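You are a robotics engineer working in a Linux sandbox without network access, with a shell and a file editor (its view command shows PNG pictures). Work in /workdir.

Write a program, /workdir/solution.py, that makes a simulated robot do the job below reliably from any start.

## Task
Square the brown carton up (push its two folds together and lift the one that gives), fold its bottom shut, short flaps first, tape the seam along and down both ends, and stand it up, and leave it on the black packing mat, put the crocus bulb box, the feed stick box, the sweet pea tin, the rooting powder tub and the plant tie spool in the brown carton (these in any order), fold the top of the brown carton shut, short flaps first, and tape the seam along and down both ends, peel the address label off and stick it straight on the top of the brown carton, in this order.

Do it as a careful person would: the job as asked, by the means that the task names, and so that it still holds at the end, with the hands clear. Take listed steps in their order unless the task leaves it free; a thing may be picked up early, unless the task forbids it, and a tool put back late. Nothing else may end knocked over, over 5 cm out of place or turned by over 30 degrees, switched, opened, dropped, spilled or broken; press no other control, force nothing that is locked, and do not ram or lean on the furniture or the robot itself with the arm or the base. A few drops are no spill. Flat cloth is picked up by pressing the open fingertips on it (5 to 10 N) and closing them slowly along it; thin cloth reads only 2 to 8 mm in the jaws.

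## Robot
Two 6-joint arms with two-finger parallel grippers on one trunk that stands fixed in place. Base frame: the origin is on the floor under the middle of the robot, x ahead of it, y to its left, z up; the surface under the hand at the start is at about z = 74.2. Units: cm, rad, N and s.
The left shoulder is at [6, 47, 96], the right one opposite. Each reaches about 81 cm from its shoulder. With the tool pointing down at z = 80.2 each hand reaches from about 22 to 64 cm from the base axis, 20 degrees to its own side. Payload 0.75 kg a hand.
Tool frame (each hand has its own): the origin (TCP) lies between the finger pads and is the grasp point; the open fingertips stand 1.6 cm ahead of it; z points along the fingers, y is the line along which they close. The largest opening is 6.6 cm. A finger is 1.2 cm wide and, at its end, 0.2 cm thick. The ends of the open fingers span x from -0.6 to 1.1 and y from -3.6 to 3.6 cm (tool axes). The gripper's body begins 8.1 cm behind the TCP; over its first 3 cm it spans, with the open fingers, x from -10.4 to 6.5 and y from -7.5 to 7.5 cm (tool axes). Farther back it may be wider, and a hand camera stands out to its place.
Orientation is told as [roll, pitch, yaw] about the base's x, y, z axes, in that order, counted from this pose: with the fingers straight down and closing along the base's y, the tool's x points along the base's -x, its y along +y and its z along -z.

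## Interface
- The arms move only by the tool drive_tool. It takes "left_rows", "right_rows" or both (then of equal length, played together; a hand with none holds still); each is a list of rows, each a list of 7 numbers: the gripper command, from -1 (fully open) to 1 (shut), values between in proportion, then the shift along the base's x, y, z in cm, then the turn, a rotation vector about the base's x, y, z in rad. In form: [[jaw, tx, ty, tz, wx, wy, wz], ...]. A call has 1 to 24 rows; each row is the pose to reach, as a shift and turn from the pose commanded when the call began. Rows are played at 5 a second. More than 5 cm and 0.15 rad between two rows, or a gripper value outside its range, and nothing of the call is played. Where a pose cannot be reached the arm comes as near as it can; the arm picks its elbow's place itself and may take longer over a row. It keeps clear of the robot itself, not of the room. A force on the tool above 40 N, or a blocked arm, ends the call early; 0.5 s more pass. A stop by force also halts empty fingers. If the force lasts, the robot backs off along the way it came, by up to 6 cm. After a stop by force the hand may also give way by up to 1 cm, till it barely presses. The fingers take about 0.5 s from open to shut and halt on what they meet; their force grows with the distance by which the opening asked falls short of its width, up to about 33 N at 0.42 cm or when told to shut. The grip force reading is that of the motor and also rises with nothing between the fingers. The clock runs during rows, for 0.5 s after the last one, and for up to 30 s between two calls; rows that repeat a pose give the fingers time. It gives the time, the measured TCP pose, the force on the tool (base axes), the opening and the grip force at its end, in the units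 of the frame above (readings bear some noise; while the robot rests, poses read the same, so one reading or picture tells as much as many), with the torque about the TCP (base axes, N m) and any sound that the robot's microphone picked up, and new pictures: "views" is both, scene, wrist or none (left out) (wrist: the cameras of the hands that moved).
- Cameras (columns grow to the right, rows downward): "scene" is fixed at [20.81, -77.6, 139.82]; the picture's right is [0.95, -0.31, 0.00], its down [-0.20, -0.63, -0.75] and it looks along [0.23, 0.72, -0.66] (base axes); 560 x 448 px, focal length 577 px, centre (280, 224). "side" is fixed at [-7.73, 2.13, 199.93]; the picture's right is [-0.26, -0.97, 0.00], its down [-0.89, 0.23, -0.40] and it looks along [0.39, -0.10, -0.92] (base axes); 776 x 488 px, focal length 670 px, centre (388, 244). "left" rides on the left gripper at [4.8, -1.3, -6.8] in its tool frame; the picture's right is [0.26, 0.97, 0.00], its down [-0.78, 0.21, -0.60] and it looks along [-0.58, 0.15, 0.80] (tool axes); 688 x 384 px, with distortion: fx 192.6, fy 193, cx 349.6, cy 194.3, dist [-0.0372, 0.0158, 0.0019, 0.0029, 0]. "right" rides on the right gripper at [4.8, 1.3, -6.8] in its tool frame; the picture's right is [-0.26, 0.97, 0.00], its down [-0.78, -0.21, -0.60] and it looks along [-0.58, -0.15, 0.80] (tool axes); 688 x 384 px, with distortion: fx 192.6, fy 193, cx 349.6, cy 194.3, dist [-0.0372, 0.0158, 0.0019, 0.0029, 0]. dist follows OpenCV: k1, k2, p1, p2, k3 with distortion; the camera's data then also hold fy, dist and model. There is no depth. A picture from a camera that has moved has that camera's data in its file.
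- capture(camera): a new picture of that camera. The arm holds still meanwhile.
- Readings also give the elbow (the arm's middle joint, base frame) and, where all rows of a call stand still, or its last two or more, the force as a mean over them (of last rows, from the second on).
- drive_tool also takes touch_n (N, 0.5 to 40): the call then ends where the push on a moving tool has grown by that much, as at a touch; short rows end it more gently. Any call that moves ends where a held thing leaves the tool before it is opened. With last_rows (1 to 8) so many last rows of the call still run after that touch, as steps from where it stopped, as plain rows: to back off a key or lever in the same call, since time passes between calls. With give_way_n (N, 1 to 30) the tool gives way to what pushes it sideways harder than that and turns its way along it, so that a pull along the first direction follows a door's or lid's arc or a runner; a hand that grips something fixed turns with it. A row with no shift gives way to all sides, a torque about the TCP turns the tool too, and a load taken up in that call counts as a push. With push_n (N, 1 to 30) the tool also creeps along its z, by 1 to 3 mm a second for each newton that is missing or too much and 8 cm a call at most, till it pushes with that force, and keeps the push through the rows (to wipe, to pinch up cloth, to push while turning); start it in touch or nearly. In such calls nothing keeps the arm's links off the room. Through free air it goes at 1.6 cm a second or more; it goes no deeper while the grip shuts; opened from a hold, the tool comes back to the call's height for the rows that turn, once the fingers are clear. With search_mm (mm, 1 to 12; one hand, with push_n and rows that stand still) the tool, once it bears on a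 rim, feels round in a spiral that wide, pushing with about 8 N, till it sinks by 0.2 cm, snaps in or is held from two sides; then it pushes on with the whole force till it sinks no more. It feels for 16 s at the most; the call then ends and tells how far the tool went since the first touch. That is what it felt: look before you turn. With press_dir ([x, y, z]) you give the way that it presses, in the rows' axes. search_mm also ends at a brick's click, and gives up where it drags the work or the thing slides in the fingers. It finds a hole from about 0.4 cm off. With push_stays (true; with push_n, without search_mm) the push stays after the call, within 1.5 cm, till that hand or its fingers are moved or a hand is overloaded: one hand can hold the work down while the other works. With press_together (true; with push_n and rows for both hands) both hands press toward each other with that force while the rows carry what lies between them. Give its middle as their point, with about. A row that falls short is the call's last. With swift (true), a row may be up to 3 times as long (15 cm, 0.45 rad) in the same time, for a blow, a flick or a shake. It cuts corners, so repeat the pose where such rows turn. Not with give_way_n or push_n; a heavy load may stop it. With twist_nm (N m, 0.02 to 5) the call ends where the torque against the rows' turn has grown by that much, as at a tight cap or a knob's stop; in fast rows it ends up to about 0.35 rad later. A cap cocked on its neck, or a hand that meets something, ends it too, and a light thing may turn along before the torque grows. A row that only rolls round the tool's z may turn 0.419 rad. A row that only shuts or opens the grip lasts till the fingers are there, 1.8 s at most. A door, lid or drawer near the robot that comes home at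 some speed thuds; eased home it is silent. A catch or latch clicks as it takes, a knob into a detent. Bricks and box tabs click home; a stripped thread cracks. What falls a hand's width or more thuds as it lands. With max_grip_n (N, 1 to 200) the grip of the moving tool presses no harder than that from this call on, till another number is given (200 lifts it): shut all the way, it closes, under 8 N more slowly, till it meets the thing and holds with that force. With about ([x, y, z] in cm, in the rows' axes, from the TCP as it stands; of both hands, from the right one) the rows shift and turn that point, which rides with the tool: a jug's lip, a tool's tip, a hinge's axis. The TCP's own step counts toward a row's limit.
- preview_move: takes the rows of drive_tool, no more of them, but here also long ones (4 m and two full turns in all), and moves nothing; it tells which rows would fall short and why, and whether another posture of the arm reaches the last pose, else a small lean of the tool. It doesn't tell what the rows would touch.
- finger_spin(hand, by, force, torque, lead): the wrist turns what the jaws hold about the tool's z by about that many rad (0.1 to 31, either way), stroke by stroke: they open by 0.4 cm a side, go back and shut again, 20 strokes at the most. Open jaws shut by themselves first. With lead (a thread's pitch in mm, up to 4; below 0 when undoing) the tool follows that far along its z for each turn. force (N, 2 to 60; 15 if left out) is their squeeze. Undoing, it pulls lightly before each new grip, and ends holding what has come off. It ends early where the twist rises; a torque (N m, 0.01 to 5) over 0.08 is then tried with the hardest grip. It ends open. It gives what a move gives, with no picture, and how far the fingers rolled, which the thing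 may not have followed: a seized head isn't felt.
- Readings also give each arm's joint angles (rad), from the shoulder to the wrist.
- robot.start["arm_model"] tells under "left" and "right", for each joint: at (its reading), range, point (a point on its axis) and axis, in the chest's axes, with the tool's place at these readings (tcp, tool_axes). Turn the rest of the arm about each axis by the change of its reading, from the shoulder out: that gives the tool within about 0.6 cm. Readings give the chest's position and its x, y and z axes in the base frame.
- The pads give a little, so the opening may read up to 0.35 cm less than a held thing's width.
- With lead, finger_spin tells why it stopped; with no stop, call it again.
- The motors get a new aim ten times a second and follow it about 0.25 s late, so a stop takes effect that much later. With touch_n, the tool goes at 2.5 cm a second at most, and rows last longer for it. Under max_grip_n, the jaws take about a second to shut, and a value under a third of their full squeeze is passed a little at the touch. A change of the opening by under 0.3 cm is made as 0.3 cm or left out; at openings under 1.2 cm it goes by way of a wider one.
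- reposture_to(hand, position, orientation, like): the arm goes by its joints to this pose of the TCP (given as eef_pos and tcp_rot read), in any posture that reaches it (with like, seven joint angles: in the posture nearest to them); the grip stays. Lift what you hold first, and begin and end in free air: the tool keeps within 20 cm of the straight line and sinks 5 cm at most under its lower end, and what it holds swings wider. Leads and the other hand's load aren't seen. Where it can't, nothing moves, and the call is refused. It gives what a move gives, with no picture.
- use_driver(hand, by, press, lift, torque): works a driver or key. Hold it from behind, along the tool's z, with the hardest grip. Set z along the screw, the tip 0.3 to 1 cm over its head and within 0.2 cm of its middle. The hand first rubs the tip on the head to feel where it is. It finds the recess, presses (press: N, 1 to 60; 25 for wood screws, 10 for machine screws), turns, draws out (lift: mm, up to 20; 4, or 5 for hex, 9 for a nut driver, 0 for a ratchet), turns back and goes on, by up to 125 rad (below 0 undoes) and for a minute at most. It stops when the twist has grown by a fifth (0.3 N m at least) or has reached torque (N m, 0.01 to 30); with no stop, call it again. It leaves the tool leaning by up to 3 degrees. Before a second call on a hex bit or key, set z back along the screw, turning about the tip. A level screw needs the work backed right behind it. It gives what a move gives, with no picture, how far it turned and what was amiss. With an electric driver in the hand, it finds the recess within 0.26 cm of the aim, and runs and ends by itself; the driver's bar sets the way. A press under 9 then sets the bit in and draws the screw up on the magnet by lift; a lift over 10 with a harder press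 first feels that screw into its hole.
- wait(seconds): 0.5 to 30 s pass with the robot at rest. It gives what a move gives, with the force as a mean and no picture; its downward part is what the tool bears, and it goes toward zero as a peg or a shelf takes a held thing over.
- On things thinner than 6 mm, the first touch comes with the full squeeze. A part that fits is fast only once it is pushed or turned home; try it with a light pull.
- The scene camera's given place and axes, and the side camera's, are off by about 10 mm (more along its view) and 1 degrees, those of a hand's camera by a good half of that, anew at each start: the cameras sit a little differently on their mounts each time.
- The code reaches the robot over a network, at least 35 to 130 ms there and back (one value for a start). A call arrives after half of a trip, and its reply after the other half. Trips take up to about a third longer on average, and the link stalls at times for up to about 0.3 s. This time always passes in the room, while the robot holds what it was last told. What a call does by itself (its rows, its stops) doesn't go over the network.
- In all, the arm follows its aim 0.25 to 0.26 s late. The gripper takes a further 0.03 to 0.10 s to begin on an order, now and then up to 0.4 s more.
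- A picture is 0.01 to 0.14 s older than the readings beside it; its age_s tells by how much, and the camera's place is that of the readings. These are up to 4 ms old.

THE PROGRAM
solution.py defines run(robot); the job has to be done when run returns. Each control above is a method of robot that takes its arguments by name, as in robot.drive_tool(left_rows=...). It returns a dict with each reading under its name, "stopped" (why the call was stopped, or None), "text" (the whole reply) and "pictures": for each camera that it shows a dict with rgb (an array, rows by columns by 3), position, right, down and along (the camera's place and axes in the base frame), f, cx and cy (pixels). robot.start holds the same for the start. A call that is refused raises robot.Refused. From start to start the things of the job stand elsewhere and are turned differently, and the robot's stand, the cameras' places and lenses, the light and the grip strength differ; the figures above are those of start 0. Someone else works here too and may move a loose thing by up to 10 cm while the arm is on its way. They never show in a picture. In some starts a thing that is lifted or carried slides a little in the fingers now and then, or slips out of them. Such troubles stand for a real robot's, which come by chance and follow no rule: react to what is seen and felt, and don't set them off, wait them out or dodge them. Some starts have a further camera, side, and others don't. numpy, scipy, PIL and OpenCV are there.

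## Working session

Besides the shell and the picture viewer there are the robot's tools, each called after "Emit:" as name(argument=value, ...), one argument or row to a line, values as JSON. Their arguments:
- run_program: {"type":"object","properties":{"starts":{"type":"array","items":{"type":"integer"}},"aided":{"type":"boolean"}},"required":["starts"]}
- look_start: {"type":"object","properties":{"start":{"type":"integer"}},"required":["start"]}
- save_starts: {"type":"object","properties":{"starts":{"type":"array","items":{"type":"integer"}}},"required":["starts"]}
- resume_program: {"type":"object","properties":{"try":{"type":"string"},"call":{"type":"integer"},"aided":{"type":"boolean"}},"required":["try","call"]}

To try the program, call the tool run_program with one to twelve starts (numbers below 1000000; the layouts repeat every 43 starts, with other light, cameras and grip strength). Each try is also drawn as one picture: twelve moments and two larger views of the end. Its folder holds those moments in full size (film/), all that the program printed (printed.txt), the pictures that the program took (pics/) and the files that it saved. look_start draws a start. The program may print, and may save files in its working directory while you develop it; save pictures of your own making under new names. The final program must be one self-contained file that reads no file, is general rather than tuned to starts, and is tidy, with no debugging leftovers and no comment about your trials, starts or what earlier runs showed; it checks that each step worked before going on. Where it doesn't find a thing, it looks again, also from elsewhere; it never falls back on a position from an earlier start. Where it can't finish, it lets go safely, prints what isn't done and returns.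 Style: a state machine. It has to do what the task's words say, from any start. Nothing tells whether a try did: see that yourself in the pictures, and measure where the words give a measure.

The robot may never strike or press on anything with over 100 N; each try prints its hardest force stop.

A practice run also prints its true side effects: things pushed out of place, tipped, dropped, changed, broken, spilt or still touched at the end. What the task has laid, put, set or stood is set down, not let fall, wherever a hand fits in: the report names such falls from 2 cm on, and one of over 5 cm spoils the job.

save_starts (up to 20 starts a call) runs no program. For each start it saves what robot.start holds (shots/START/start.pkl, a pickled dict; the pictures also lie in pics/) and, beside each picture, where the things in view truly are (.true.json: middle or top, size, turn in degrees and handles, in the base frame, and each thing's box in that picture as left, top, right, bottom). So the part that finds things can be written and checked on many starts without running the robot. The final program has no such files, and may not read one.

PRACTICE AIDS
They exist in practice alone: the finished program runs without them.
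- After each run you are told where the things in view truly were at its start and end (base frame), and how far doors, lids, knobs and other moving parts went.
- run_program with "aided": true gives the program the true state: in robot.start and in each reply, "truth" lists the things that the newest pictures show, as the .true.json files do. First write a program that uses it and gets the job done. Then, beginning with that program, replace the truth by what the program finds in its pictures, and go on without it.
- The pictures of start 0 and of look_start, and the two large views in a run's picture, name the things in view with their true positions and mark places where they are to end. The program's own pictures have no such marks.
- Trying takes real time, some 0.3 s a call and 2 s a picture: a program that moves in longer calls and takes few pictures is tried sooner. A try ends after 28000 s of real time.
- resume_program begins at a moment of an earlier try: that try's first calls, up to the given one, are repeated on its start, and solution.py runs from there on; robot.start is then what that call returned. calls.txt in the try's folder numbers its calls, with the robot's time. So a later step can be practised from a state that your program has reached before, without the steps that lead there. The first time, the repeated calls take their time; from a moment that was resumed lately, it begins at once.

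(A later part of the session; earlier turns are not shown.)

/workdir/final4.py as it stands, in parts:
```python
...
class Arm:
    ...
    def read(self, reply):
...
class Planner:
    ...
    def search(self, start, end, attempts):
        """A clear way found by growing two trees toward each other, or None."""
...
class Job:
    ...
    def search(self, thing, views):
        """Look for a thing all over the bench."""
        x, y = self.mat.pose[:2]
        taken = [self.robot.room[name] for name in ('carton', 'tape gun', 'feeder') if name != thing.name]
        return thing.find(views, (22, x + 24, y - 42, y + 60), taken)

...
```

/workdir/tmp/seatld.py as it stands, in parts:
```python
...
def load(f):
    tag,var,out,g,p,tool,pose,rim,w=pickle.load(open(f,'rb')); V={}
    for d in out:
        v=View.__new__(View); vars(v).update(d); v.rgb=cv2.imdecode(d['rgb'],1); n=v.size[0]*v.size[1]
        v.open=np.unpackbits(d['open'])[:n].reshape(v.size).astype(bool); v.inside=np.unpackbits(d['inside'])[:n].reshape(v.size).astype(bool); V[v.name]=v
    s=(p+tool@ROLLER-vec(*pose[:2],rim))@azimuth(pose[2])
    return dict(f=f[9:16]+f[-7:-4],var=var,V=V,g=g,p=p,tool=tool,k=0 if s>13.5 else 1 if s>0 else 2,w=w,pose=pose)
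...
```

View /workdir/runs/223_start181/film.png

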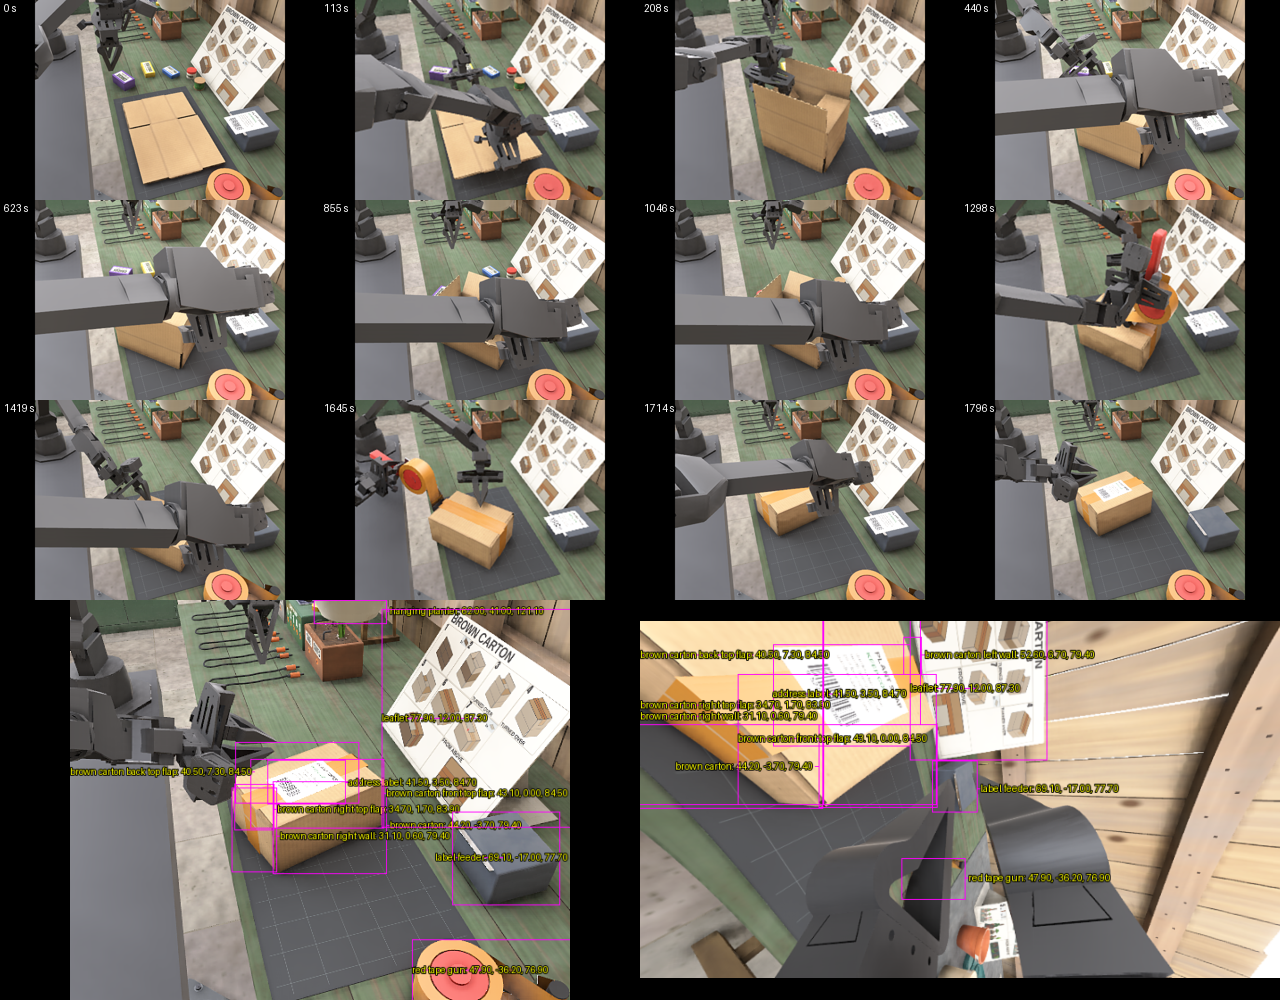

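```bash
cd /workdir; cat > tools/verify.py <<'E'
import sys,glob,json,cv2,numpy as np,re
def crop(png,P,r,size=200):
    j=json.load(open(png[:-3]+'json')); im=cv2.imread(png); d=np.array(P)-j['position']; z=d@j['along']
    u,v=j['cx']+j['f']*(d@j['right'])/z,j['cy']+j['f']*(d@j['down'])/z; h=j['f']*r/z
    M=np.array([[size/2/h,0,size/2-u*size/2/h],[0,size/2/h,size/2-v*size/2/h]]); return cv2.warpAffine(im,M,(size,size),flags=cv2.INTER_CUBIC)
def aim(l,r):
    a,b=(json.load(open(p[:-3]+'json')) for p in (l,r)); return a,b
rows=[]
for d in sorted(glob.glob('runs/%s_*'%sys.argv[1])):
    ps=sorted(glob.glob(d+'/pics/*.png'),key=lambda p:int(p.split('/')[-1].split('_')[0])); ps=[p for p in ps if '/000_' not in p]
    groups=[]
    for p in ps:
        n=int(p.split('/')[-1].split('_')[0]); c=p.split('_')[-1][:-4]
        if groups and n-groups[-1]['n']<=2 and c not in groups[-1] and 'side' not in groups[-1] and n-groups[-1]['n']==1: groups[-1][c]=p; groups[-1]['n']=n
        else: groups.append({c:p,'n':n})
    full=lambda g:'left' in g and 'right' in g and 'scene' in g
    tri=[i for i,g in enumerate(groups) if 'scene' in g and 'right' in g and 'left' not in g]
    F=[i for i,g in enumerate(groups) if full(g)]
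    # seals: triples preceded by 3 full groups in a row
    firsts=[i for i in tri if all(full(groups[i-k]) for k in (1,2,3))]
    top=firsts[-1]; 
    # bottom check: first run of >=4 full groups after the first seal
    bot=next(i for i in F if i>firsts[0] and all(full(groups[i+k]) for k in range(4)))
    chk=F[-3]
    def centre(g,z):
        j=json.load(open(g['left'][:-3]+'json')); k=json.load(open(g['right'][:-3]+'json')); out=[]
        for q in (j,k):
            a,dn=np.array(q['along']),np.array(q['down']); out.append((np.array(q['position']),a,dn,np.array(q['right'])))
        return out
    x,y=np.mean([json.load(open(groups[chk][c][:-3]+'json'))['position'][:2] for c in ('left','right')],0); 
    C=np.array([x+6.3,y,80.])
    ims=[crop(groups[top-3][c],C,15) for c in ('left','right')]
    ims+=[crop(groups[bot][c],C+[0,0,8],17) for c in ('left','right')]
    ims+=[crop(groups[chk][c],C+[0,0,1],17) for c in ('left','right')]
    m=re.search(r'address label middle \[([^]]*)\]',' '.join(open(f).read() for f in glob.glob(d+'/*.txt')))
    last=groups[-1]; j=json.load(open(last['left'][:-3]+'json'))
    ims+=[cv2.resize(cv2.imread(last['left'])[40:340,195:495],(200,200),interpolation=cv2.INTER_AREA)]
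    im=np.hstack(ims); cv2.putText(im,d.split('start')[1],(3,16),0,.6,(0,0,255),2); rows.append(im)
for k in range(0,len(rows),6): cv2.imwrite('tmp/v%d.png'%(k//6),np.vstack(rows[k:k+6]))
E
python3 tools/verify.py 223
```

```text
(no output)
```

View /workdir/tmp/v0.png

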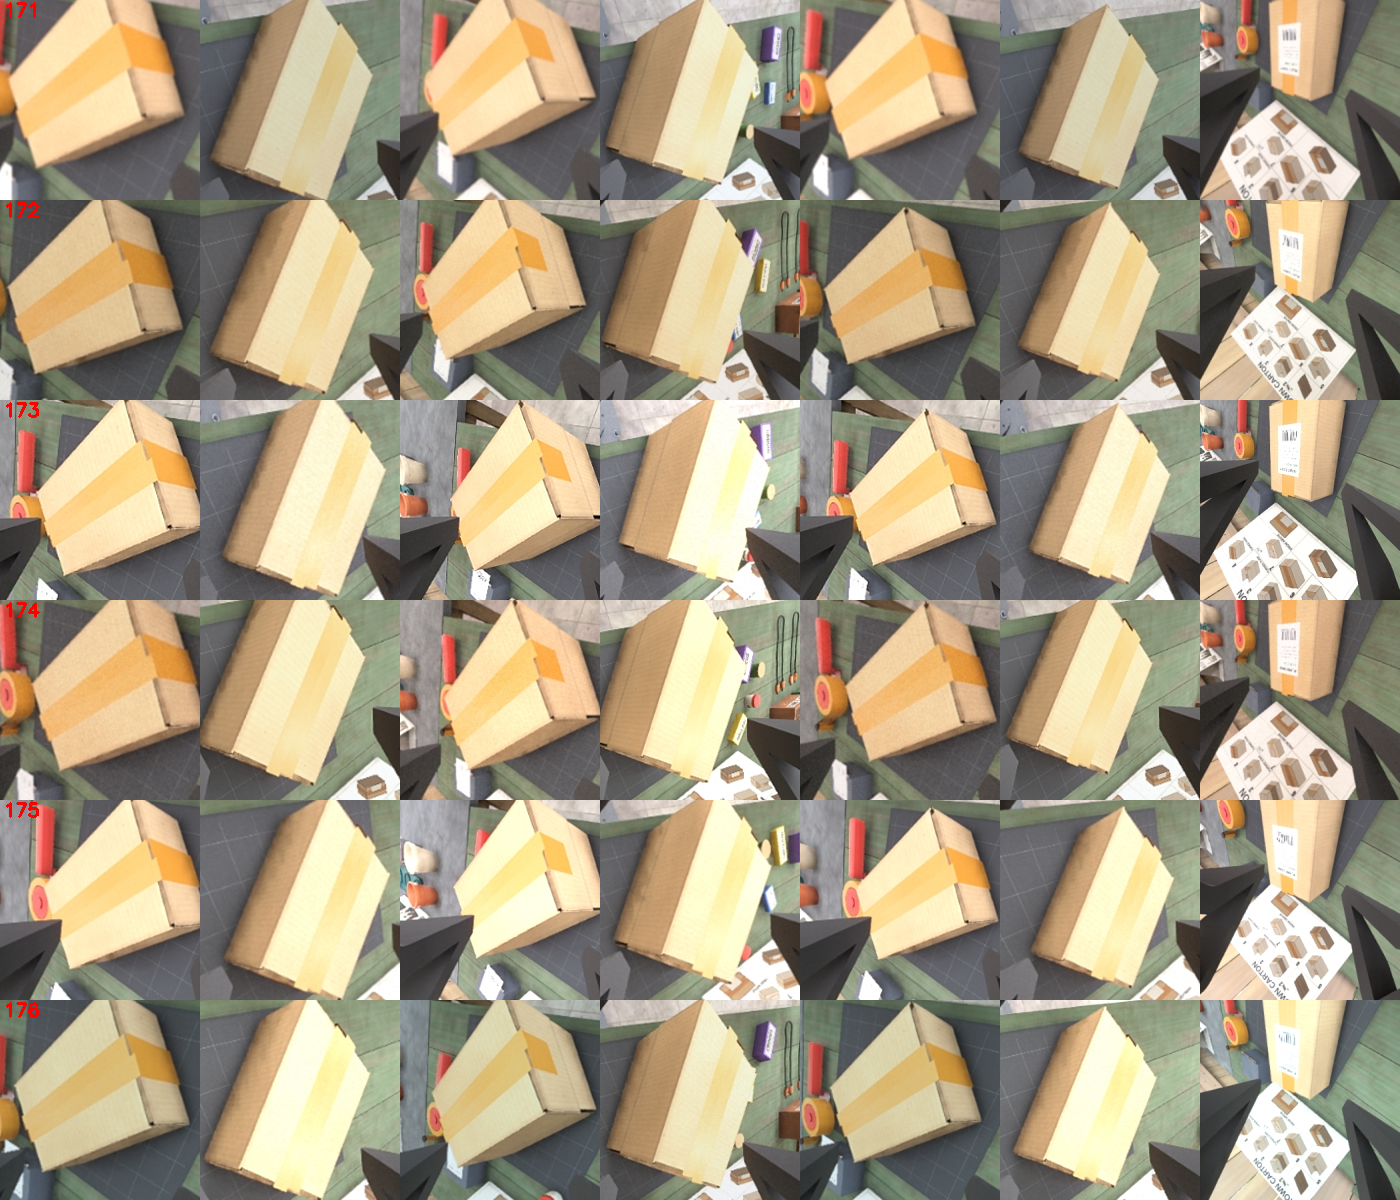

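View /workdir/tmp/v1.png

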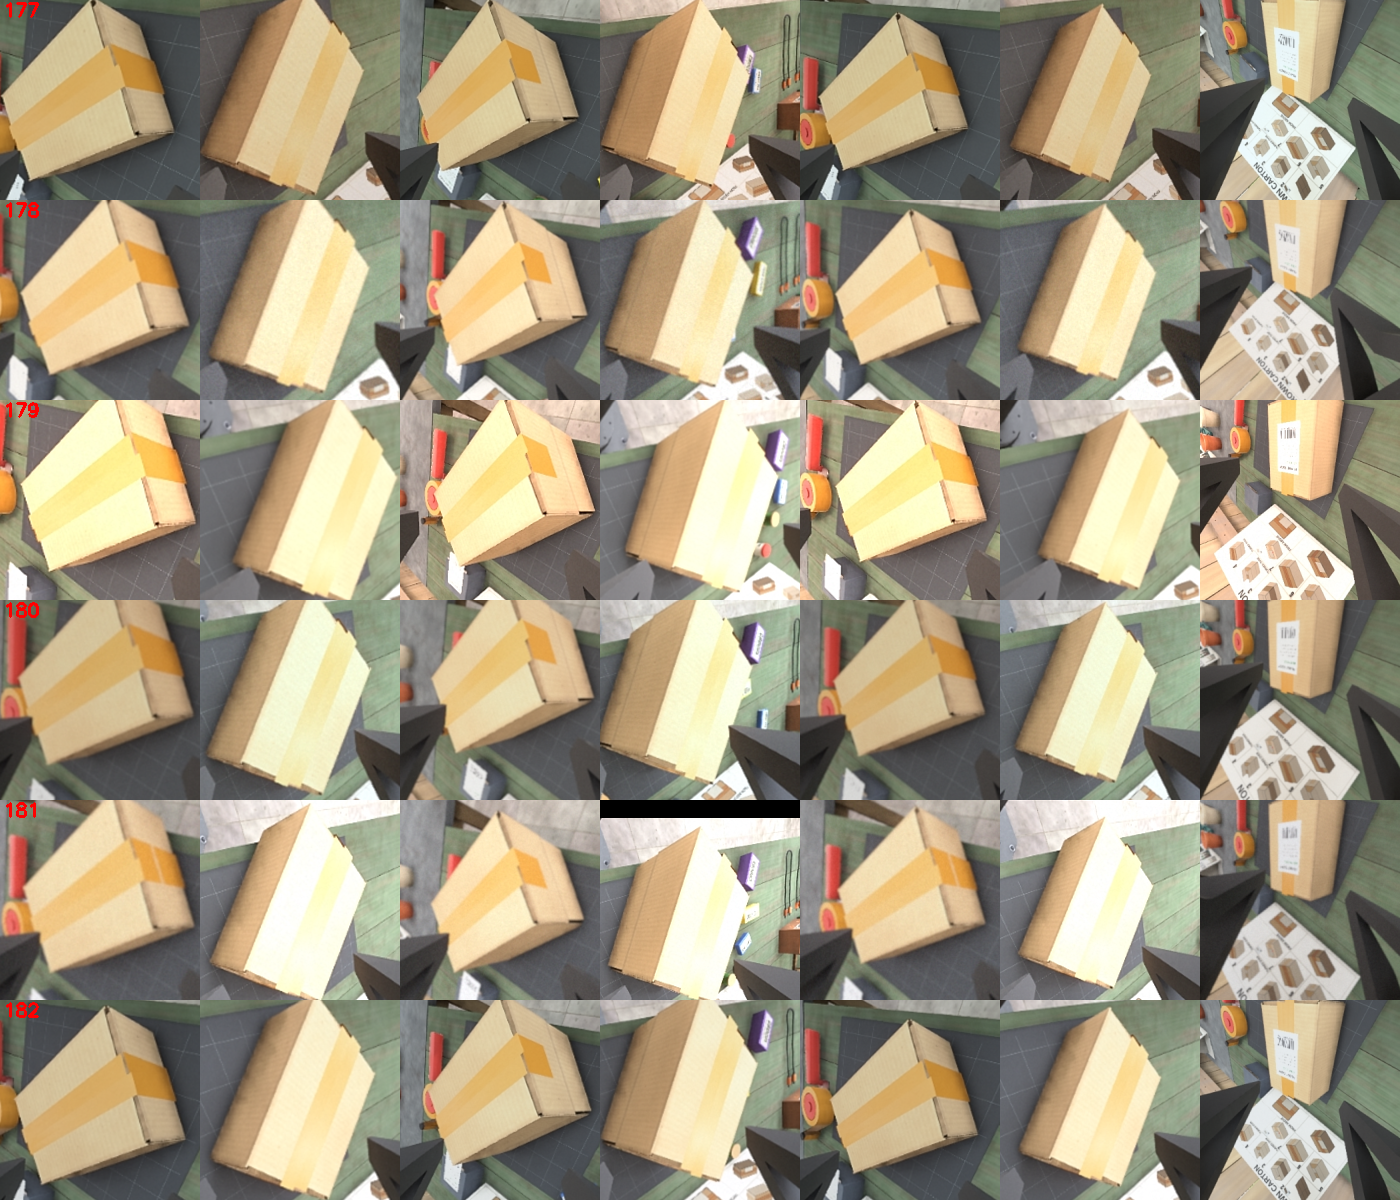

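```bash
cd /workdir; python3 - <<'E'
s=open('tools/verify.py').read()
s=s.replace("top=firsts[-1]; ","top=[i for i in firsts if i<F[-1]][1]; ")
a=s.index("    ims=[crop(groups[top-3]"); b=s.index("    im=np.hstack(ims)")
s=s[:a]+'''    ims=[crop(groups[top-3][c],C,11) for c in ('right','side') if c in groups[top-3]]
    if len(ims)<2: ims.append(crop(groups[top-3]['left'],C,11))
    e=np.array([.707,-.707,0])
    ims+=[crop(groups[bot]['scene'],C+[0,0,8]+6*e,15),crop(groups[chk]['scene'],C+6*e,15)]
    fs=sorted(glob.glob(d+'/film/*.png'))
    for f in fs[-3:]:
        x=cv2.imread(f); ims.append(cv2.resize(x[100:400,130:430],(200,200),interpolation=cv2.INTER_AREA))
'''+s[b:]
open('tools/verify2.py','w').write(s)
E
python3 tools/verify2.py 223
```

```text
(no output)
```

View /workdir/tmp/v0.png

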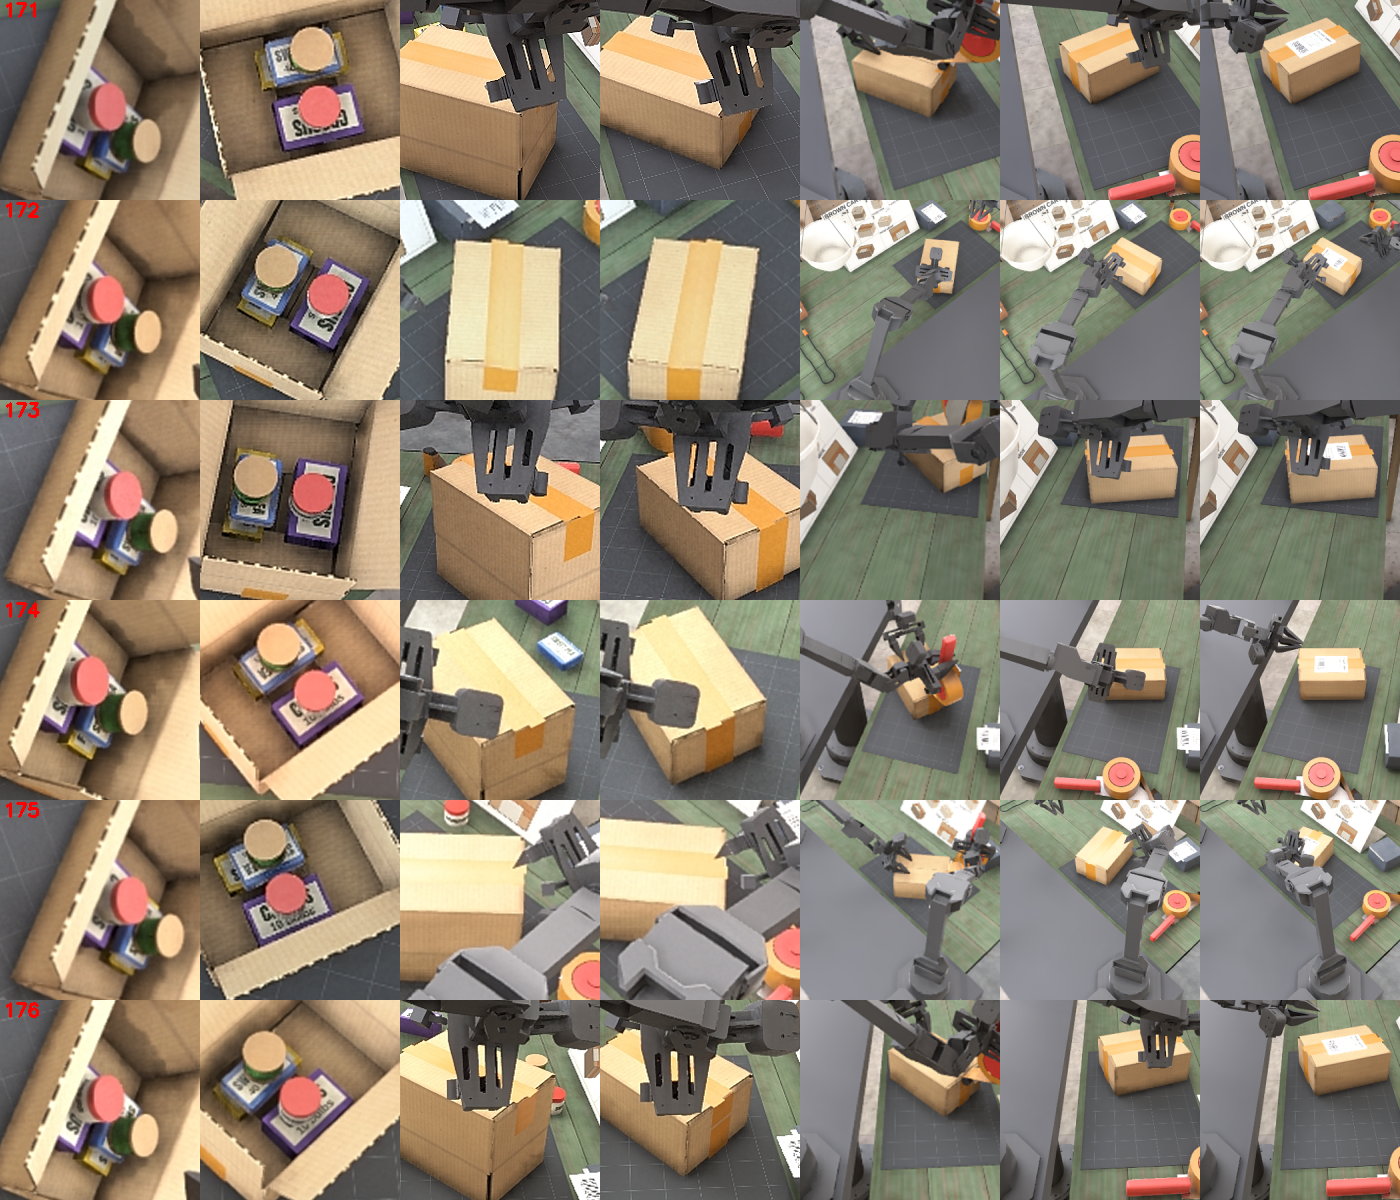

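View /workdir/tmp/v1.png

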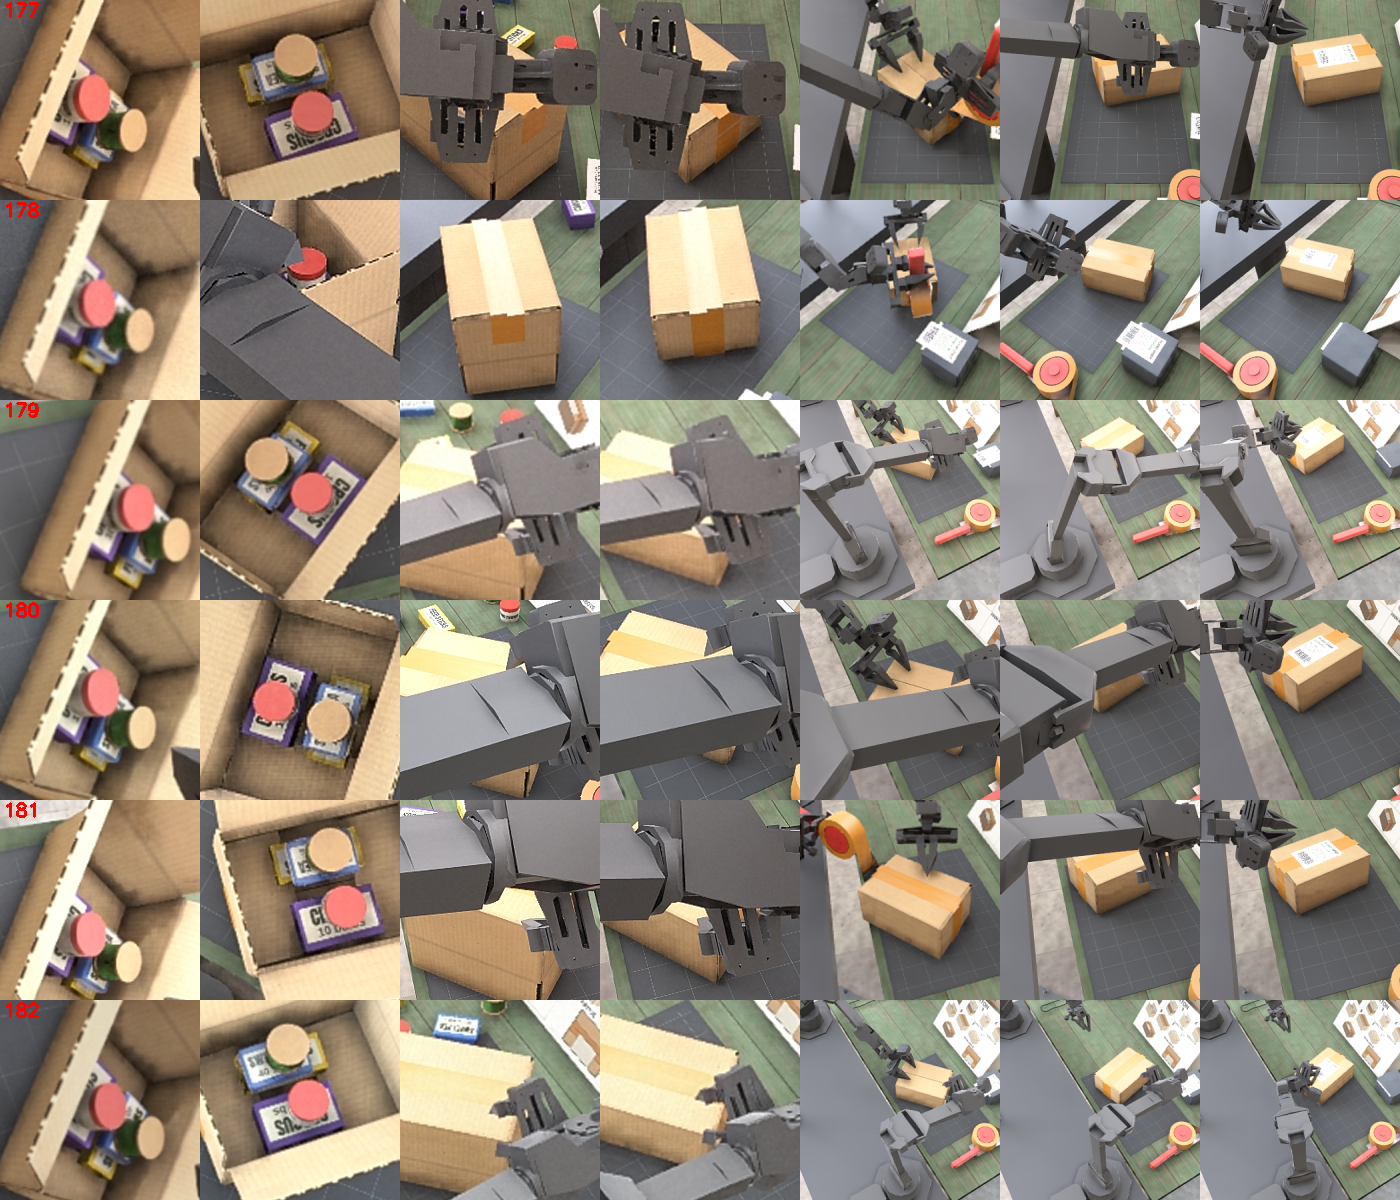

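```bash
cd /workdir; awk 'length>125 {print FILENAME":"FNR": "$0}' solution.py; sed -n 1,60p solution.py; grep -n -i -E "start [0-9]|trial|debug|earlier|run [0-9]|open\(|truth" solution.py; grep -n "#" solution.py | grep -v "# ----" | cut -c1-170
```

```text
solution.py:1252: STROKES = (1.5, 0), (2.1, 2.7), (2.1, 5.4), (2.1, -2.7), (3, 0), (2.5, -5)      # more push, and a turn to lay the roller flat
"""Set up a flat carton, tape its bottom, pack it, tape its top and label it, with two arms.

Units are cm, N and s. Angles are in degrees, except those of the joints and rotation vectors.
The file goes from geometry over arm control and vision to the state machine of the job.
"""
import re
from collections import namedtuple
from contextlib import suppress
from itertools import chain, product

import cv2
import numpy as np
from scipy.spatial.transform import Rotation

# ---------------------------------------------------------------------------- geometry

X, Y, Z = np.eye(3)
ZERO = np.zeros(3)
DOWN = np.diag([-1.0, 1.0, -1.0])       # the tool's axes with the fingers straight down


class Failed(Exception):
    """A step did not work."""


class Unreachable(Failed):
    """An arm has no way to a pose."""


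class FellShort(Failed):
    """An arm stopped short of a pose, to keep clear of the robot itself."""


def check(condition, trouble):
    if not condition:
        raise Failed(trouble)


def vec(*values):
    return np.array(values, float)


def norm(v):
    return float(np.linalg.norm(v))


def unit(v):
    return np.asarray(v, float) / norm(v)


def cos(angle):
    return np.cos(np.radians(angle))


def sin(angle):
    return np.sin(np.radians(angle))


def wrap(angle, period=360.0):
    return (angle + period / 2) % period - period / 2
1069:                trial = self.refine(views, (*(place - about(Z, yaw)[:2] @ self.middle), yaw), 2, rounds=8)
1070:                best = max(best, trial, key=lambda result: result[1])
19:DOWN = np.diag([-1.0, 1.0, -1.0])       # the tool's axes with the fingers straight down
111:TIP = vec(0, 0, 1.6)                    # between the fingertips, in tool axes
177:STIFFNESS = vec(86, 265, 227, 70, 75, 15)                   # of the joints, N m / rad
178:FRICTION = {'left': vec(.0051, .0098, .0083, .0025, .0022, .006),       # by which they trail, rad
197:        self.bias = np.zeros(6)         # what is left of the trailing, learned in free air
198:        self.drift = np.zeros(6)        # the way each joint last went, -1 to 1
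199:        self.point = TIP                # of the tool: places and forces are told for it
306:        self.room = {}                  # obstacles by name
676:        self.mounts = {}                # a hand's camera in tool axes, a fixed one in the base frame
685:        self.gains = {}                 # against each camera's colour cast
1003:ROLLER = vec(18.6, 3.36, 0)             # of the tape gun, from where its handle is held, in tool axes
1009:    slack = (8,)                        # degrees of doubt in its angles for each cm in its place
1241:PITCHES = (0, -10, -20, 10, -30, 20, -40, -50)         # of a hand that takes a thing; below 0 toward its camera
1242:ROLLS = (0, 10, -10, 18, -18)           # of that hand; a low box yields to it
1244:FOLD_HOLDS = (19, 0.9), (23, 1.1), (19, 0.7)           # on the flat carton: the left hand's lean, the right one's height
1246:SPLAYED = -40.0                         # how the long top flaps rest while the carton is packed
1248:         'rooting powder tub': (-2.8, 4.2, -5), 'plant tie spool': (3.2, 4.8, 5)}     # across, above the floor, hand's roll
1249:CLOSING_YAW = -45.0                     # of the seam, for which both hands reach all flaps
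1250:ROLLER_END, GUN_MIDDLE = ROLLER + 2.1 * Z, vec(8.6, -0.6, -0.8)         # of the gun as it is taken, in tool axes
1251:SKEW = 2.4                              # by which the squared carton stays off square
1252:STROKES = (1.5, 0), (2.1, 2.7), (2.1, 5.4), (2.1, -2.7), (3, 0), (2.5, -5)      # more push, and a turn to lay the roller flat
1253:BALANCED = 22.5                         # the tilt at which the gun stands on its roller by itself
1298:        self.goods = goods()            # those that are still to be packed
1299:        self.in_hand = None             # (arm, thing, the goal at which it was taken)
1300:        self.gun_home = None            # where the gun lay when it was first taken
1301:        self.seat = np.eye(3)           # how the gun is turned in the fingers
1302:        self.spare_strips = 3           # to lay over a strip whose end is short
1384:        self.spot = vec(ahead, max(np.clip(-10, y - 8, y + 8), ahead - 51.5), 0)        # on the mat, in reach of both hands
1651:        if first[left] < 10:            # the left finger lies on its flap, so it tells how far the carton was shoved
1971:                   (start + 1.2 * tool[:, 2], tool @ about(Y, 1.6)), step=0.7, touching=True)      # the gun has leant over
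2035:        with suppress(FellShort):       # low over the robot's stand; the checks on the tape tell if it went far enough
2111:        self.seat_gun(along, ahead + 0.25, swivel + 2)   # the pull of the tape turns the gun in the fingers
```

```bash
cd /workdir && cmp solution.py final4.py && echo "same as final4" && wc -l solution.py && python -c "import ast;ast.parse(open('solution.py').read());print('parses')" && grep -nE "open\(|imwrite|pickle|truth|np\.load|np\.save" solution.py | head
```

```text
same as final4
2242 solution.py
parses
```

Emit:
run_program(
  starts=[183,184,185,186,187,188,189,190,191,192,193,194],
  aided=false,
)

```text
start 183: the program ran to its end; ended at 1141 s after 678 calls; force stops 0; side effects: none; picture: runs/224_start183/film.png
truly, at the start (base frame, cm): brown carton middle [33.7, -2.2, 74.4], turned -74.0 degrees; black packing mat top [38.5, -7.0, 74.2], turned 90.0 degrees; crocus bulb box middle [32.8, 30.0, 76.0], turned 114.0 degrees; brown carton inside top [29.4, -3.4, 82.0], turned -74.0 degrees; feed stick box middle [41.5, 19.3, 75.2], turned 166.0 degrees; sweet pea tin middle [56.0, 31.2, 75.1], turned 73.0 degrees; rooting powder tub middle [57.5, 20.6, 76.0], turned -120.0 degrees; plant tie spool middle [56.3, 9.5, 76.0], turned 111.0 degrees; address label middle [64.1, -21.3, 81.5], turned -87.0 degrees; brown carton back wall middle [37.7, -16.6, 75.3], turned to 178.0 degrees (shut 90.0, open 0.0); brown carton back bottom flap middle [29.1, -19.0, 75.3], turned to 0.0 degrees (shut 90.0, open 0.0); brown carton front bottom flap middle [25.1, -4.6, 74.4], turned to 0.0 degrees (shut 90.0, open 0.0); brown carton back top flap middle [46.3, -14.2, 75.3], turned to 0.0 degrees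 (shut 90.0, open 0.0); brown carton left wall middle [32.7, 1.2, 75.0], turned to 2.0 degrees (shut 90.0, open 0.0); brown carton left bottom flap middle [24.5, -1.1, 75.0], turned to 0.0 degrees (shut 90.0, open 0.0); hanging planter middle [57.0, 41.0, 121.1], turned 90.0 degrees
truly, at the end (base frame, cm): brown carton middle [42.8, -3.2, 79.4], turned -164.0 degrees; address label middle [40.0, 4.0, 84.7], turned -74.0 degrees; brown carton right top flap middle [33.3, 2.3, 84.0], turned to 91.7 degrees (shut 90.0, open 0.0); brown carton front top flap middle [41.8, 0.5, 84.5], turned to 90.3 degrees (shut 90.0, open 0.0); brown carton back top flap middle [39.1, 7.7, 84.5], turned to 90.3 degrees (shut 90.0, open 0.0); brown carton right wall middle [29.6, 1.1, 79.4], turned to 87.5 degrees (shut 90.0, open 0.0); brown carton back wall middle [38.0, 11.4, 79.4], turned to 92.5 degrees (shut 90.0, open 0.0); brown carton left top flap middle [47.6, 5.9, 83.8], turned to 94.5 degrees (shut 90.0, open 0.0); brown carton left wall middle [51.2, 7.1, 79.4], turned to 87.5 degrees (shut 90.0, open 0.0); hanging planter middle [57.0, 41.0, 121.1], turned 90.0 degrees; red tape gun middle [47.5, -37.9, 76.9], turned 1.0 degrees; label feeder middle [66.6, -21.1, 77.7], turned -87.0 degrees
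truly, parts that move: brown carton back wall turns from 90 (shut) to 0 (open) degrees: 178 at the start, 45 to 178 on the way, 92.5 at the end; brown carton back bottom flap turns from 90 (shut) to 0 (open) degrees: 0 at the start, -1.2 to 90.5 on the way, 90 at the end; brown carton front bottom flap turns from 90 (shut) to 0 (open) degrees: 0 at the start, 0 to 90.5 on the way, 90 at the end; brown carton back top flap turns from 90 (shut) to 0 (open) degrees: 0 at the start, -72.2 to 90.4 on the way, 90.3 at the end; brown carton left wall turns from 90 (shut) to 0 (open) degrees: 2 at the start, 2 to 135 on the way, 87.5 at the end; brown carton left bottom flap turns from 90 (shut) to 0 (open) degrees: 0 at the start, 0 to 158.6 on the way, 89.7 at the end; brown carton left top flap turns from 90 (shut) to 0 (open) degrees: 0 at the start, -1 to 158.1 on the way, 94.5 at the end; brown carton front top flap turns from 90 (shut) to 0 (open) degrees: 0 at the start, -70.7 to 90.4 on the way, 90.3 at the end
pack: the feed stick box has moved

start 184: the program ran to its end; ended at 1268 s after 737 calls; force stops 0; side effects: none; picture: runs/224_start184/film.png
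truly, at the start (base frame, cm): brown carton middle [38.8, -14.9, 74.4], turned -98.0 degrees; black packing mat top [43.5, -17.0, 74.2], turned 90.0 degrees; crocus bulb box middle [33.1, 9.8, 76.0], turned 179.0 degrees; brown carton inside top [34.4, -14.3, 82.0], turned -98.0 degrees; feed stick box middle [43.9, 19.2, 75.2], turned -71.0 degrees; sweet pea tin middle [51.1, 6.9, 75.3], turned 144.0 degrees; rooting powder tub middle [59.9, 10.0, 76.0], turned -78.0 degrees; plant tie spool middle [61.0, -8.6, 76.1], turned 159.0 degrees; address label middle [63.0, -27.5, 81.5], turned -90.0 degrees; brown carton back wall middle [36.7, -29.8, 75.3], turned to 178.0 degrees (shut 90.0, open 0.0); brown carton back bottom flap middle [27.9, -28.5, 75.3], turned to 0.0 degrees (shut 90.0, open 0.0); brown carton left wall middle [39.3, -11.4, 75.0], turned to 2.0 degrees (shut 90.0, open 0.0); brown carton front bottom flap middle [30.0, -13.7, 74.4], turned to 0.0 degrees (shut 90.0, open 0.0); brown carton left bottom flap middle [30.9, -10.3, 75.0], turned to 0.0 degrees (shut 90.0, open 0.0); brown carton back top flap middle [45.5, -31.0, 75.3], turned to 0.0 degrees (shut 90.0, open 0.0); brown carton front top flap middle [47.6, -16.1, 74.4], turned to 0.0 degrees (shut 90.0, open 0.0)
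truly, at the end (base frame, cm): brown carton middle [45.0, -13.5, 79.4], turned -166.0 degrees; address label middle [42.8, -6.4, 84.7], turned -76.0 degrees; brown carton right top flap middle [35.7, -7.9, 83.9], turned to 92.6 degrees (shut 90.0, open 0.0); brown carton front top flap middle [44.1, -9.8, 84.5], turned to 90.3 degrees (shut 90.0, open 0.0); brown carton back top flap middle [41.6, -2.5, 84.5], turned to 90.3 degrees (shut 90.0, open 0.0); brown carton right wall middle [32.0, -9.0, 79.4], turned to 87.7 degrees (shut 90.0, open 0.0); brown carton back wall middle [40.6, 1.2, 79.4], turned to 92.3 degrees (shut 90.0, open 0.0); brown carton left top flap middle [50.0, -4.5, 84.0], turned to 91.4 degrees (shut 90.0, open 0.0); hanging planter middle [62.0, 31.0, 121.1], turned 90.0 degrees; brown carton left wall middle [53.7, -3.4, 79.4], turned to 87.7 degrees (shut 90.0, open 0.0); label feeder middle [65.6, -27.5, 77.7], turned -90.0 degrees; leaflet middle [77.9, 2.0, 87.3], turned -90.0 degrees
truly, parts that move: brown carton back wall turns from 90 (shut) to 0 (open) degrees: 178 at the start, 45 to 178 on the way, 92.3 at the end; brown carton back bottom flap turns from 90 (shut) to 0 (open) degrees: 0 at the start, -3.3 to 90.5 on the way, 90 at the end; brown carton left wall turns from 90 (shut) to 0 (open) degrees: 2 at the start, 2 to 135 on the way, 87.7 at the end; brown carton front bottom flap turns from 90 (shut) to 0 (open) degrees: 0 at the start, 0 to 90.4 on the way, 90 at the end; brown carton left bottom flap turns from 90 (shut) to 0 (open) degrees: 0 at the start, -0.1 to 160.1 on the way, 89.7 at the end; brown carton back top flap turns from 90 (shut) to 0 (open) degrees: 0 at the start, -70.3 to 90.4 on the way, 90.3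 at the end; brown carton front top flap turns from 90 (shut) to 0 (open) degrees: 0 at the start, -70.1 to 90.4 on the way, 90.3 at the end; brown carton left top flap turns from 90 (shut) to 0 (open) degrees: 0 at the start, -0.3 to 160.2 on the way, 91.4 at the end
pack: the plant tie spool has moved

start 185: the program ran to its end; ended at 1094 s after 656 calls; force stops 0; side effects: none; picture: runs/224_start185/film.png
truly, at the start (base frame, cm): black packing mat top [43.5, -2.0, 74.2], turned 90.0 degrees; crocus bulb box middle [31.6, 24.7, 76.1], turned -94.0 degrees; brown carton inside top [36.2, -5.6, 82.0], turned -74.0 degrees; feed stick box middle [51.0, 30.7, 75.2], turned -121.0 degrees; sweet pea tin middle [34.2, 40.8, 75.1], turned 73.0 degrees; rooting powder tub middle [61.8, 25.9, 76.0], turned -72.0 degrees; plant tie spool middle [62.0, 15.5, 76.0], turned -32.0 degrees; address label middle [69.8, -16.0, 81.5], turned -82.0 degrees; hanging planter middle [62.0, 46.2, 121.1], turned 99.0 degrees; brown carton front bottom flap middle [31.9, -6.8, 74.4], turned to 0.0 degrees (shut 90.0, open 0.0); brown carton left bottom flap middle [31.3, -3.3, 75.0], turned to 0.0 degrees (shut 90.0, open 0.0); brown carton back bottom flap middle [36.0, -21.2, 75.3], turned to 0.0 degrees (shut 90.0, open 0.0); brown carton left wall middle [39.5, -1.0, 75.0], turned to 2.0 degrees (shut 90.0, open 0.0); brown carton back wall middle [44.5, -18.8, 75.3], turned to 178.0 degrees (shut 90.0, open 0.0); brown carton left top flap middle [47.7, 1.3, 75.0], turned to 0.0 degrees (shut 90.0, open 0.0); brown carton front top flap middle [49.0, -2.0, 74.4], turned to 0.0 degrees (shut 90.0, open 0.0)
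truly, at the end (base frame, cm): brown carton middle [45.0, 1.7, 79.4], turned -164.0 degrees; black packing mat top [43.5, -2.0, 74.2], turned 90.0 degrees; address label middle [42.5, 8.4, 84.7], turned -75.0 degrees; brown carton right top flap middle [35.4, 7.1, 83.7], turned to 96.2 degrees (shut 90.0, open 0.0); brown carton front top flap middle [43.9, 5.4, 84.5], turned to 90.3 degrees (shut 90.0, open 0.0); brown carton back top flap middle [41.2, 12.6, 84.5], turned to 90.4 degrees (shut 90.0, open 0.0); brown carton right wall middle [31.8, 5.9, 79.4], turned to 87.5 degrees (shut 90.0, open 0.0); brown carton left top flap middle [49.7, 10.9, 83.9], turned to 93.4 degrees (shut 90.0, open 0.0); brown carton back wall middle [40.2, 16.3, 79.4], turned to 92.5 degrees (shut 90.0, open 0.0); hanging planter middle [62.0, 46.1, 121.1], turned 99.0 degrees; brown carton left wall middle [53.3, 12.1, 79.4], turned to 87.5 degrees (shut 90.0, open 0.0); leaflet middle [77.9, 17.0, 87.3], turned -90.0 degrees
truly, parts that move: brown carton front bottom flap turns from 90 (shut) to 0 (open) degrees: 0 at the start, 0 to 90.4 on the way, 90 at the end; brown carton left bottom flap turns from 90 (shut) to 0 (open) degrees: 0 at the start, 0 to 157.7 on the way, 89.7 at the end; brown carton back bottom flap turns from 90 (shut) to 0 (open) degrees: 0 at the start, -3.3 to 90.5 on the way, 90 at the end; brown carton left wall turns from 90 (shut) to 0 (open) degrees: 2 at the start, 2 to 134.5 on the way, 87.5 at the end; brown carton back wall turns from 90 (shut) to 0 (open) degrees: 178 at the start, 45.5 to 178 on the way, 92.5 at the end; brown carton left top flap turns from 90 (shut) to 0 (open) degrees: 0 at the start, -0.2 to 157.5 on the way, 93.4 at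 the end; brown carton front top flap turns from 90 (shut) to 0 (open) degrees: 0 at the start, -72.6 to 90.4 on the way, 90.3 at the end; brown carton back top flap turns from 90 (shut) to 0 (open) degrees: 0 at the start, -73.3 to 90.5 on the way, 90.4 at the end

start 186: the program ran to its end; ended at 1201 s after 695 calls; force stops 0; side effects: none; picture: runs/224_start186/film.png
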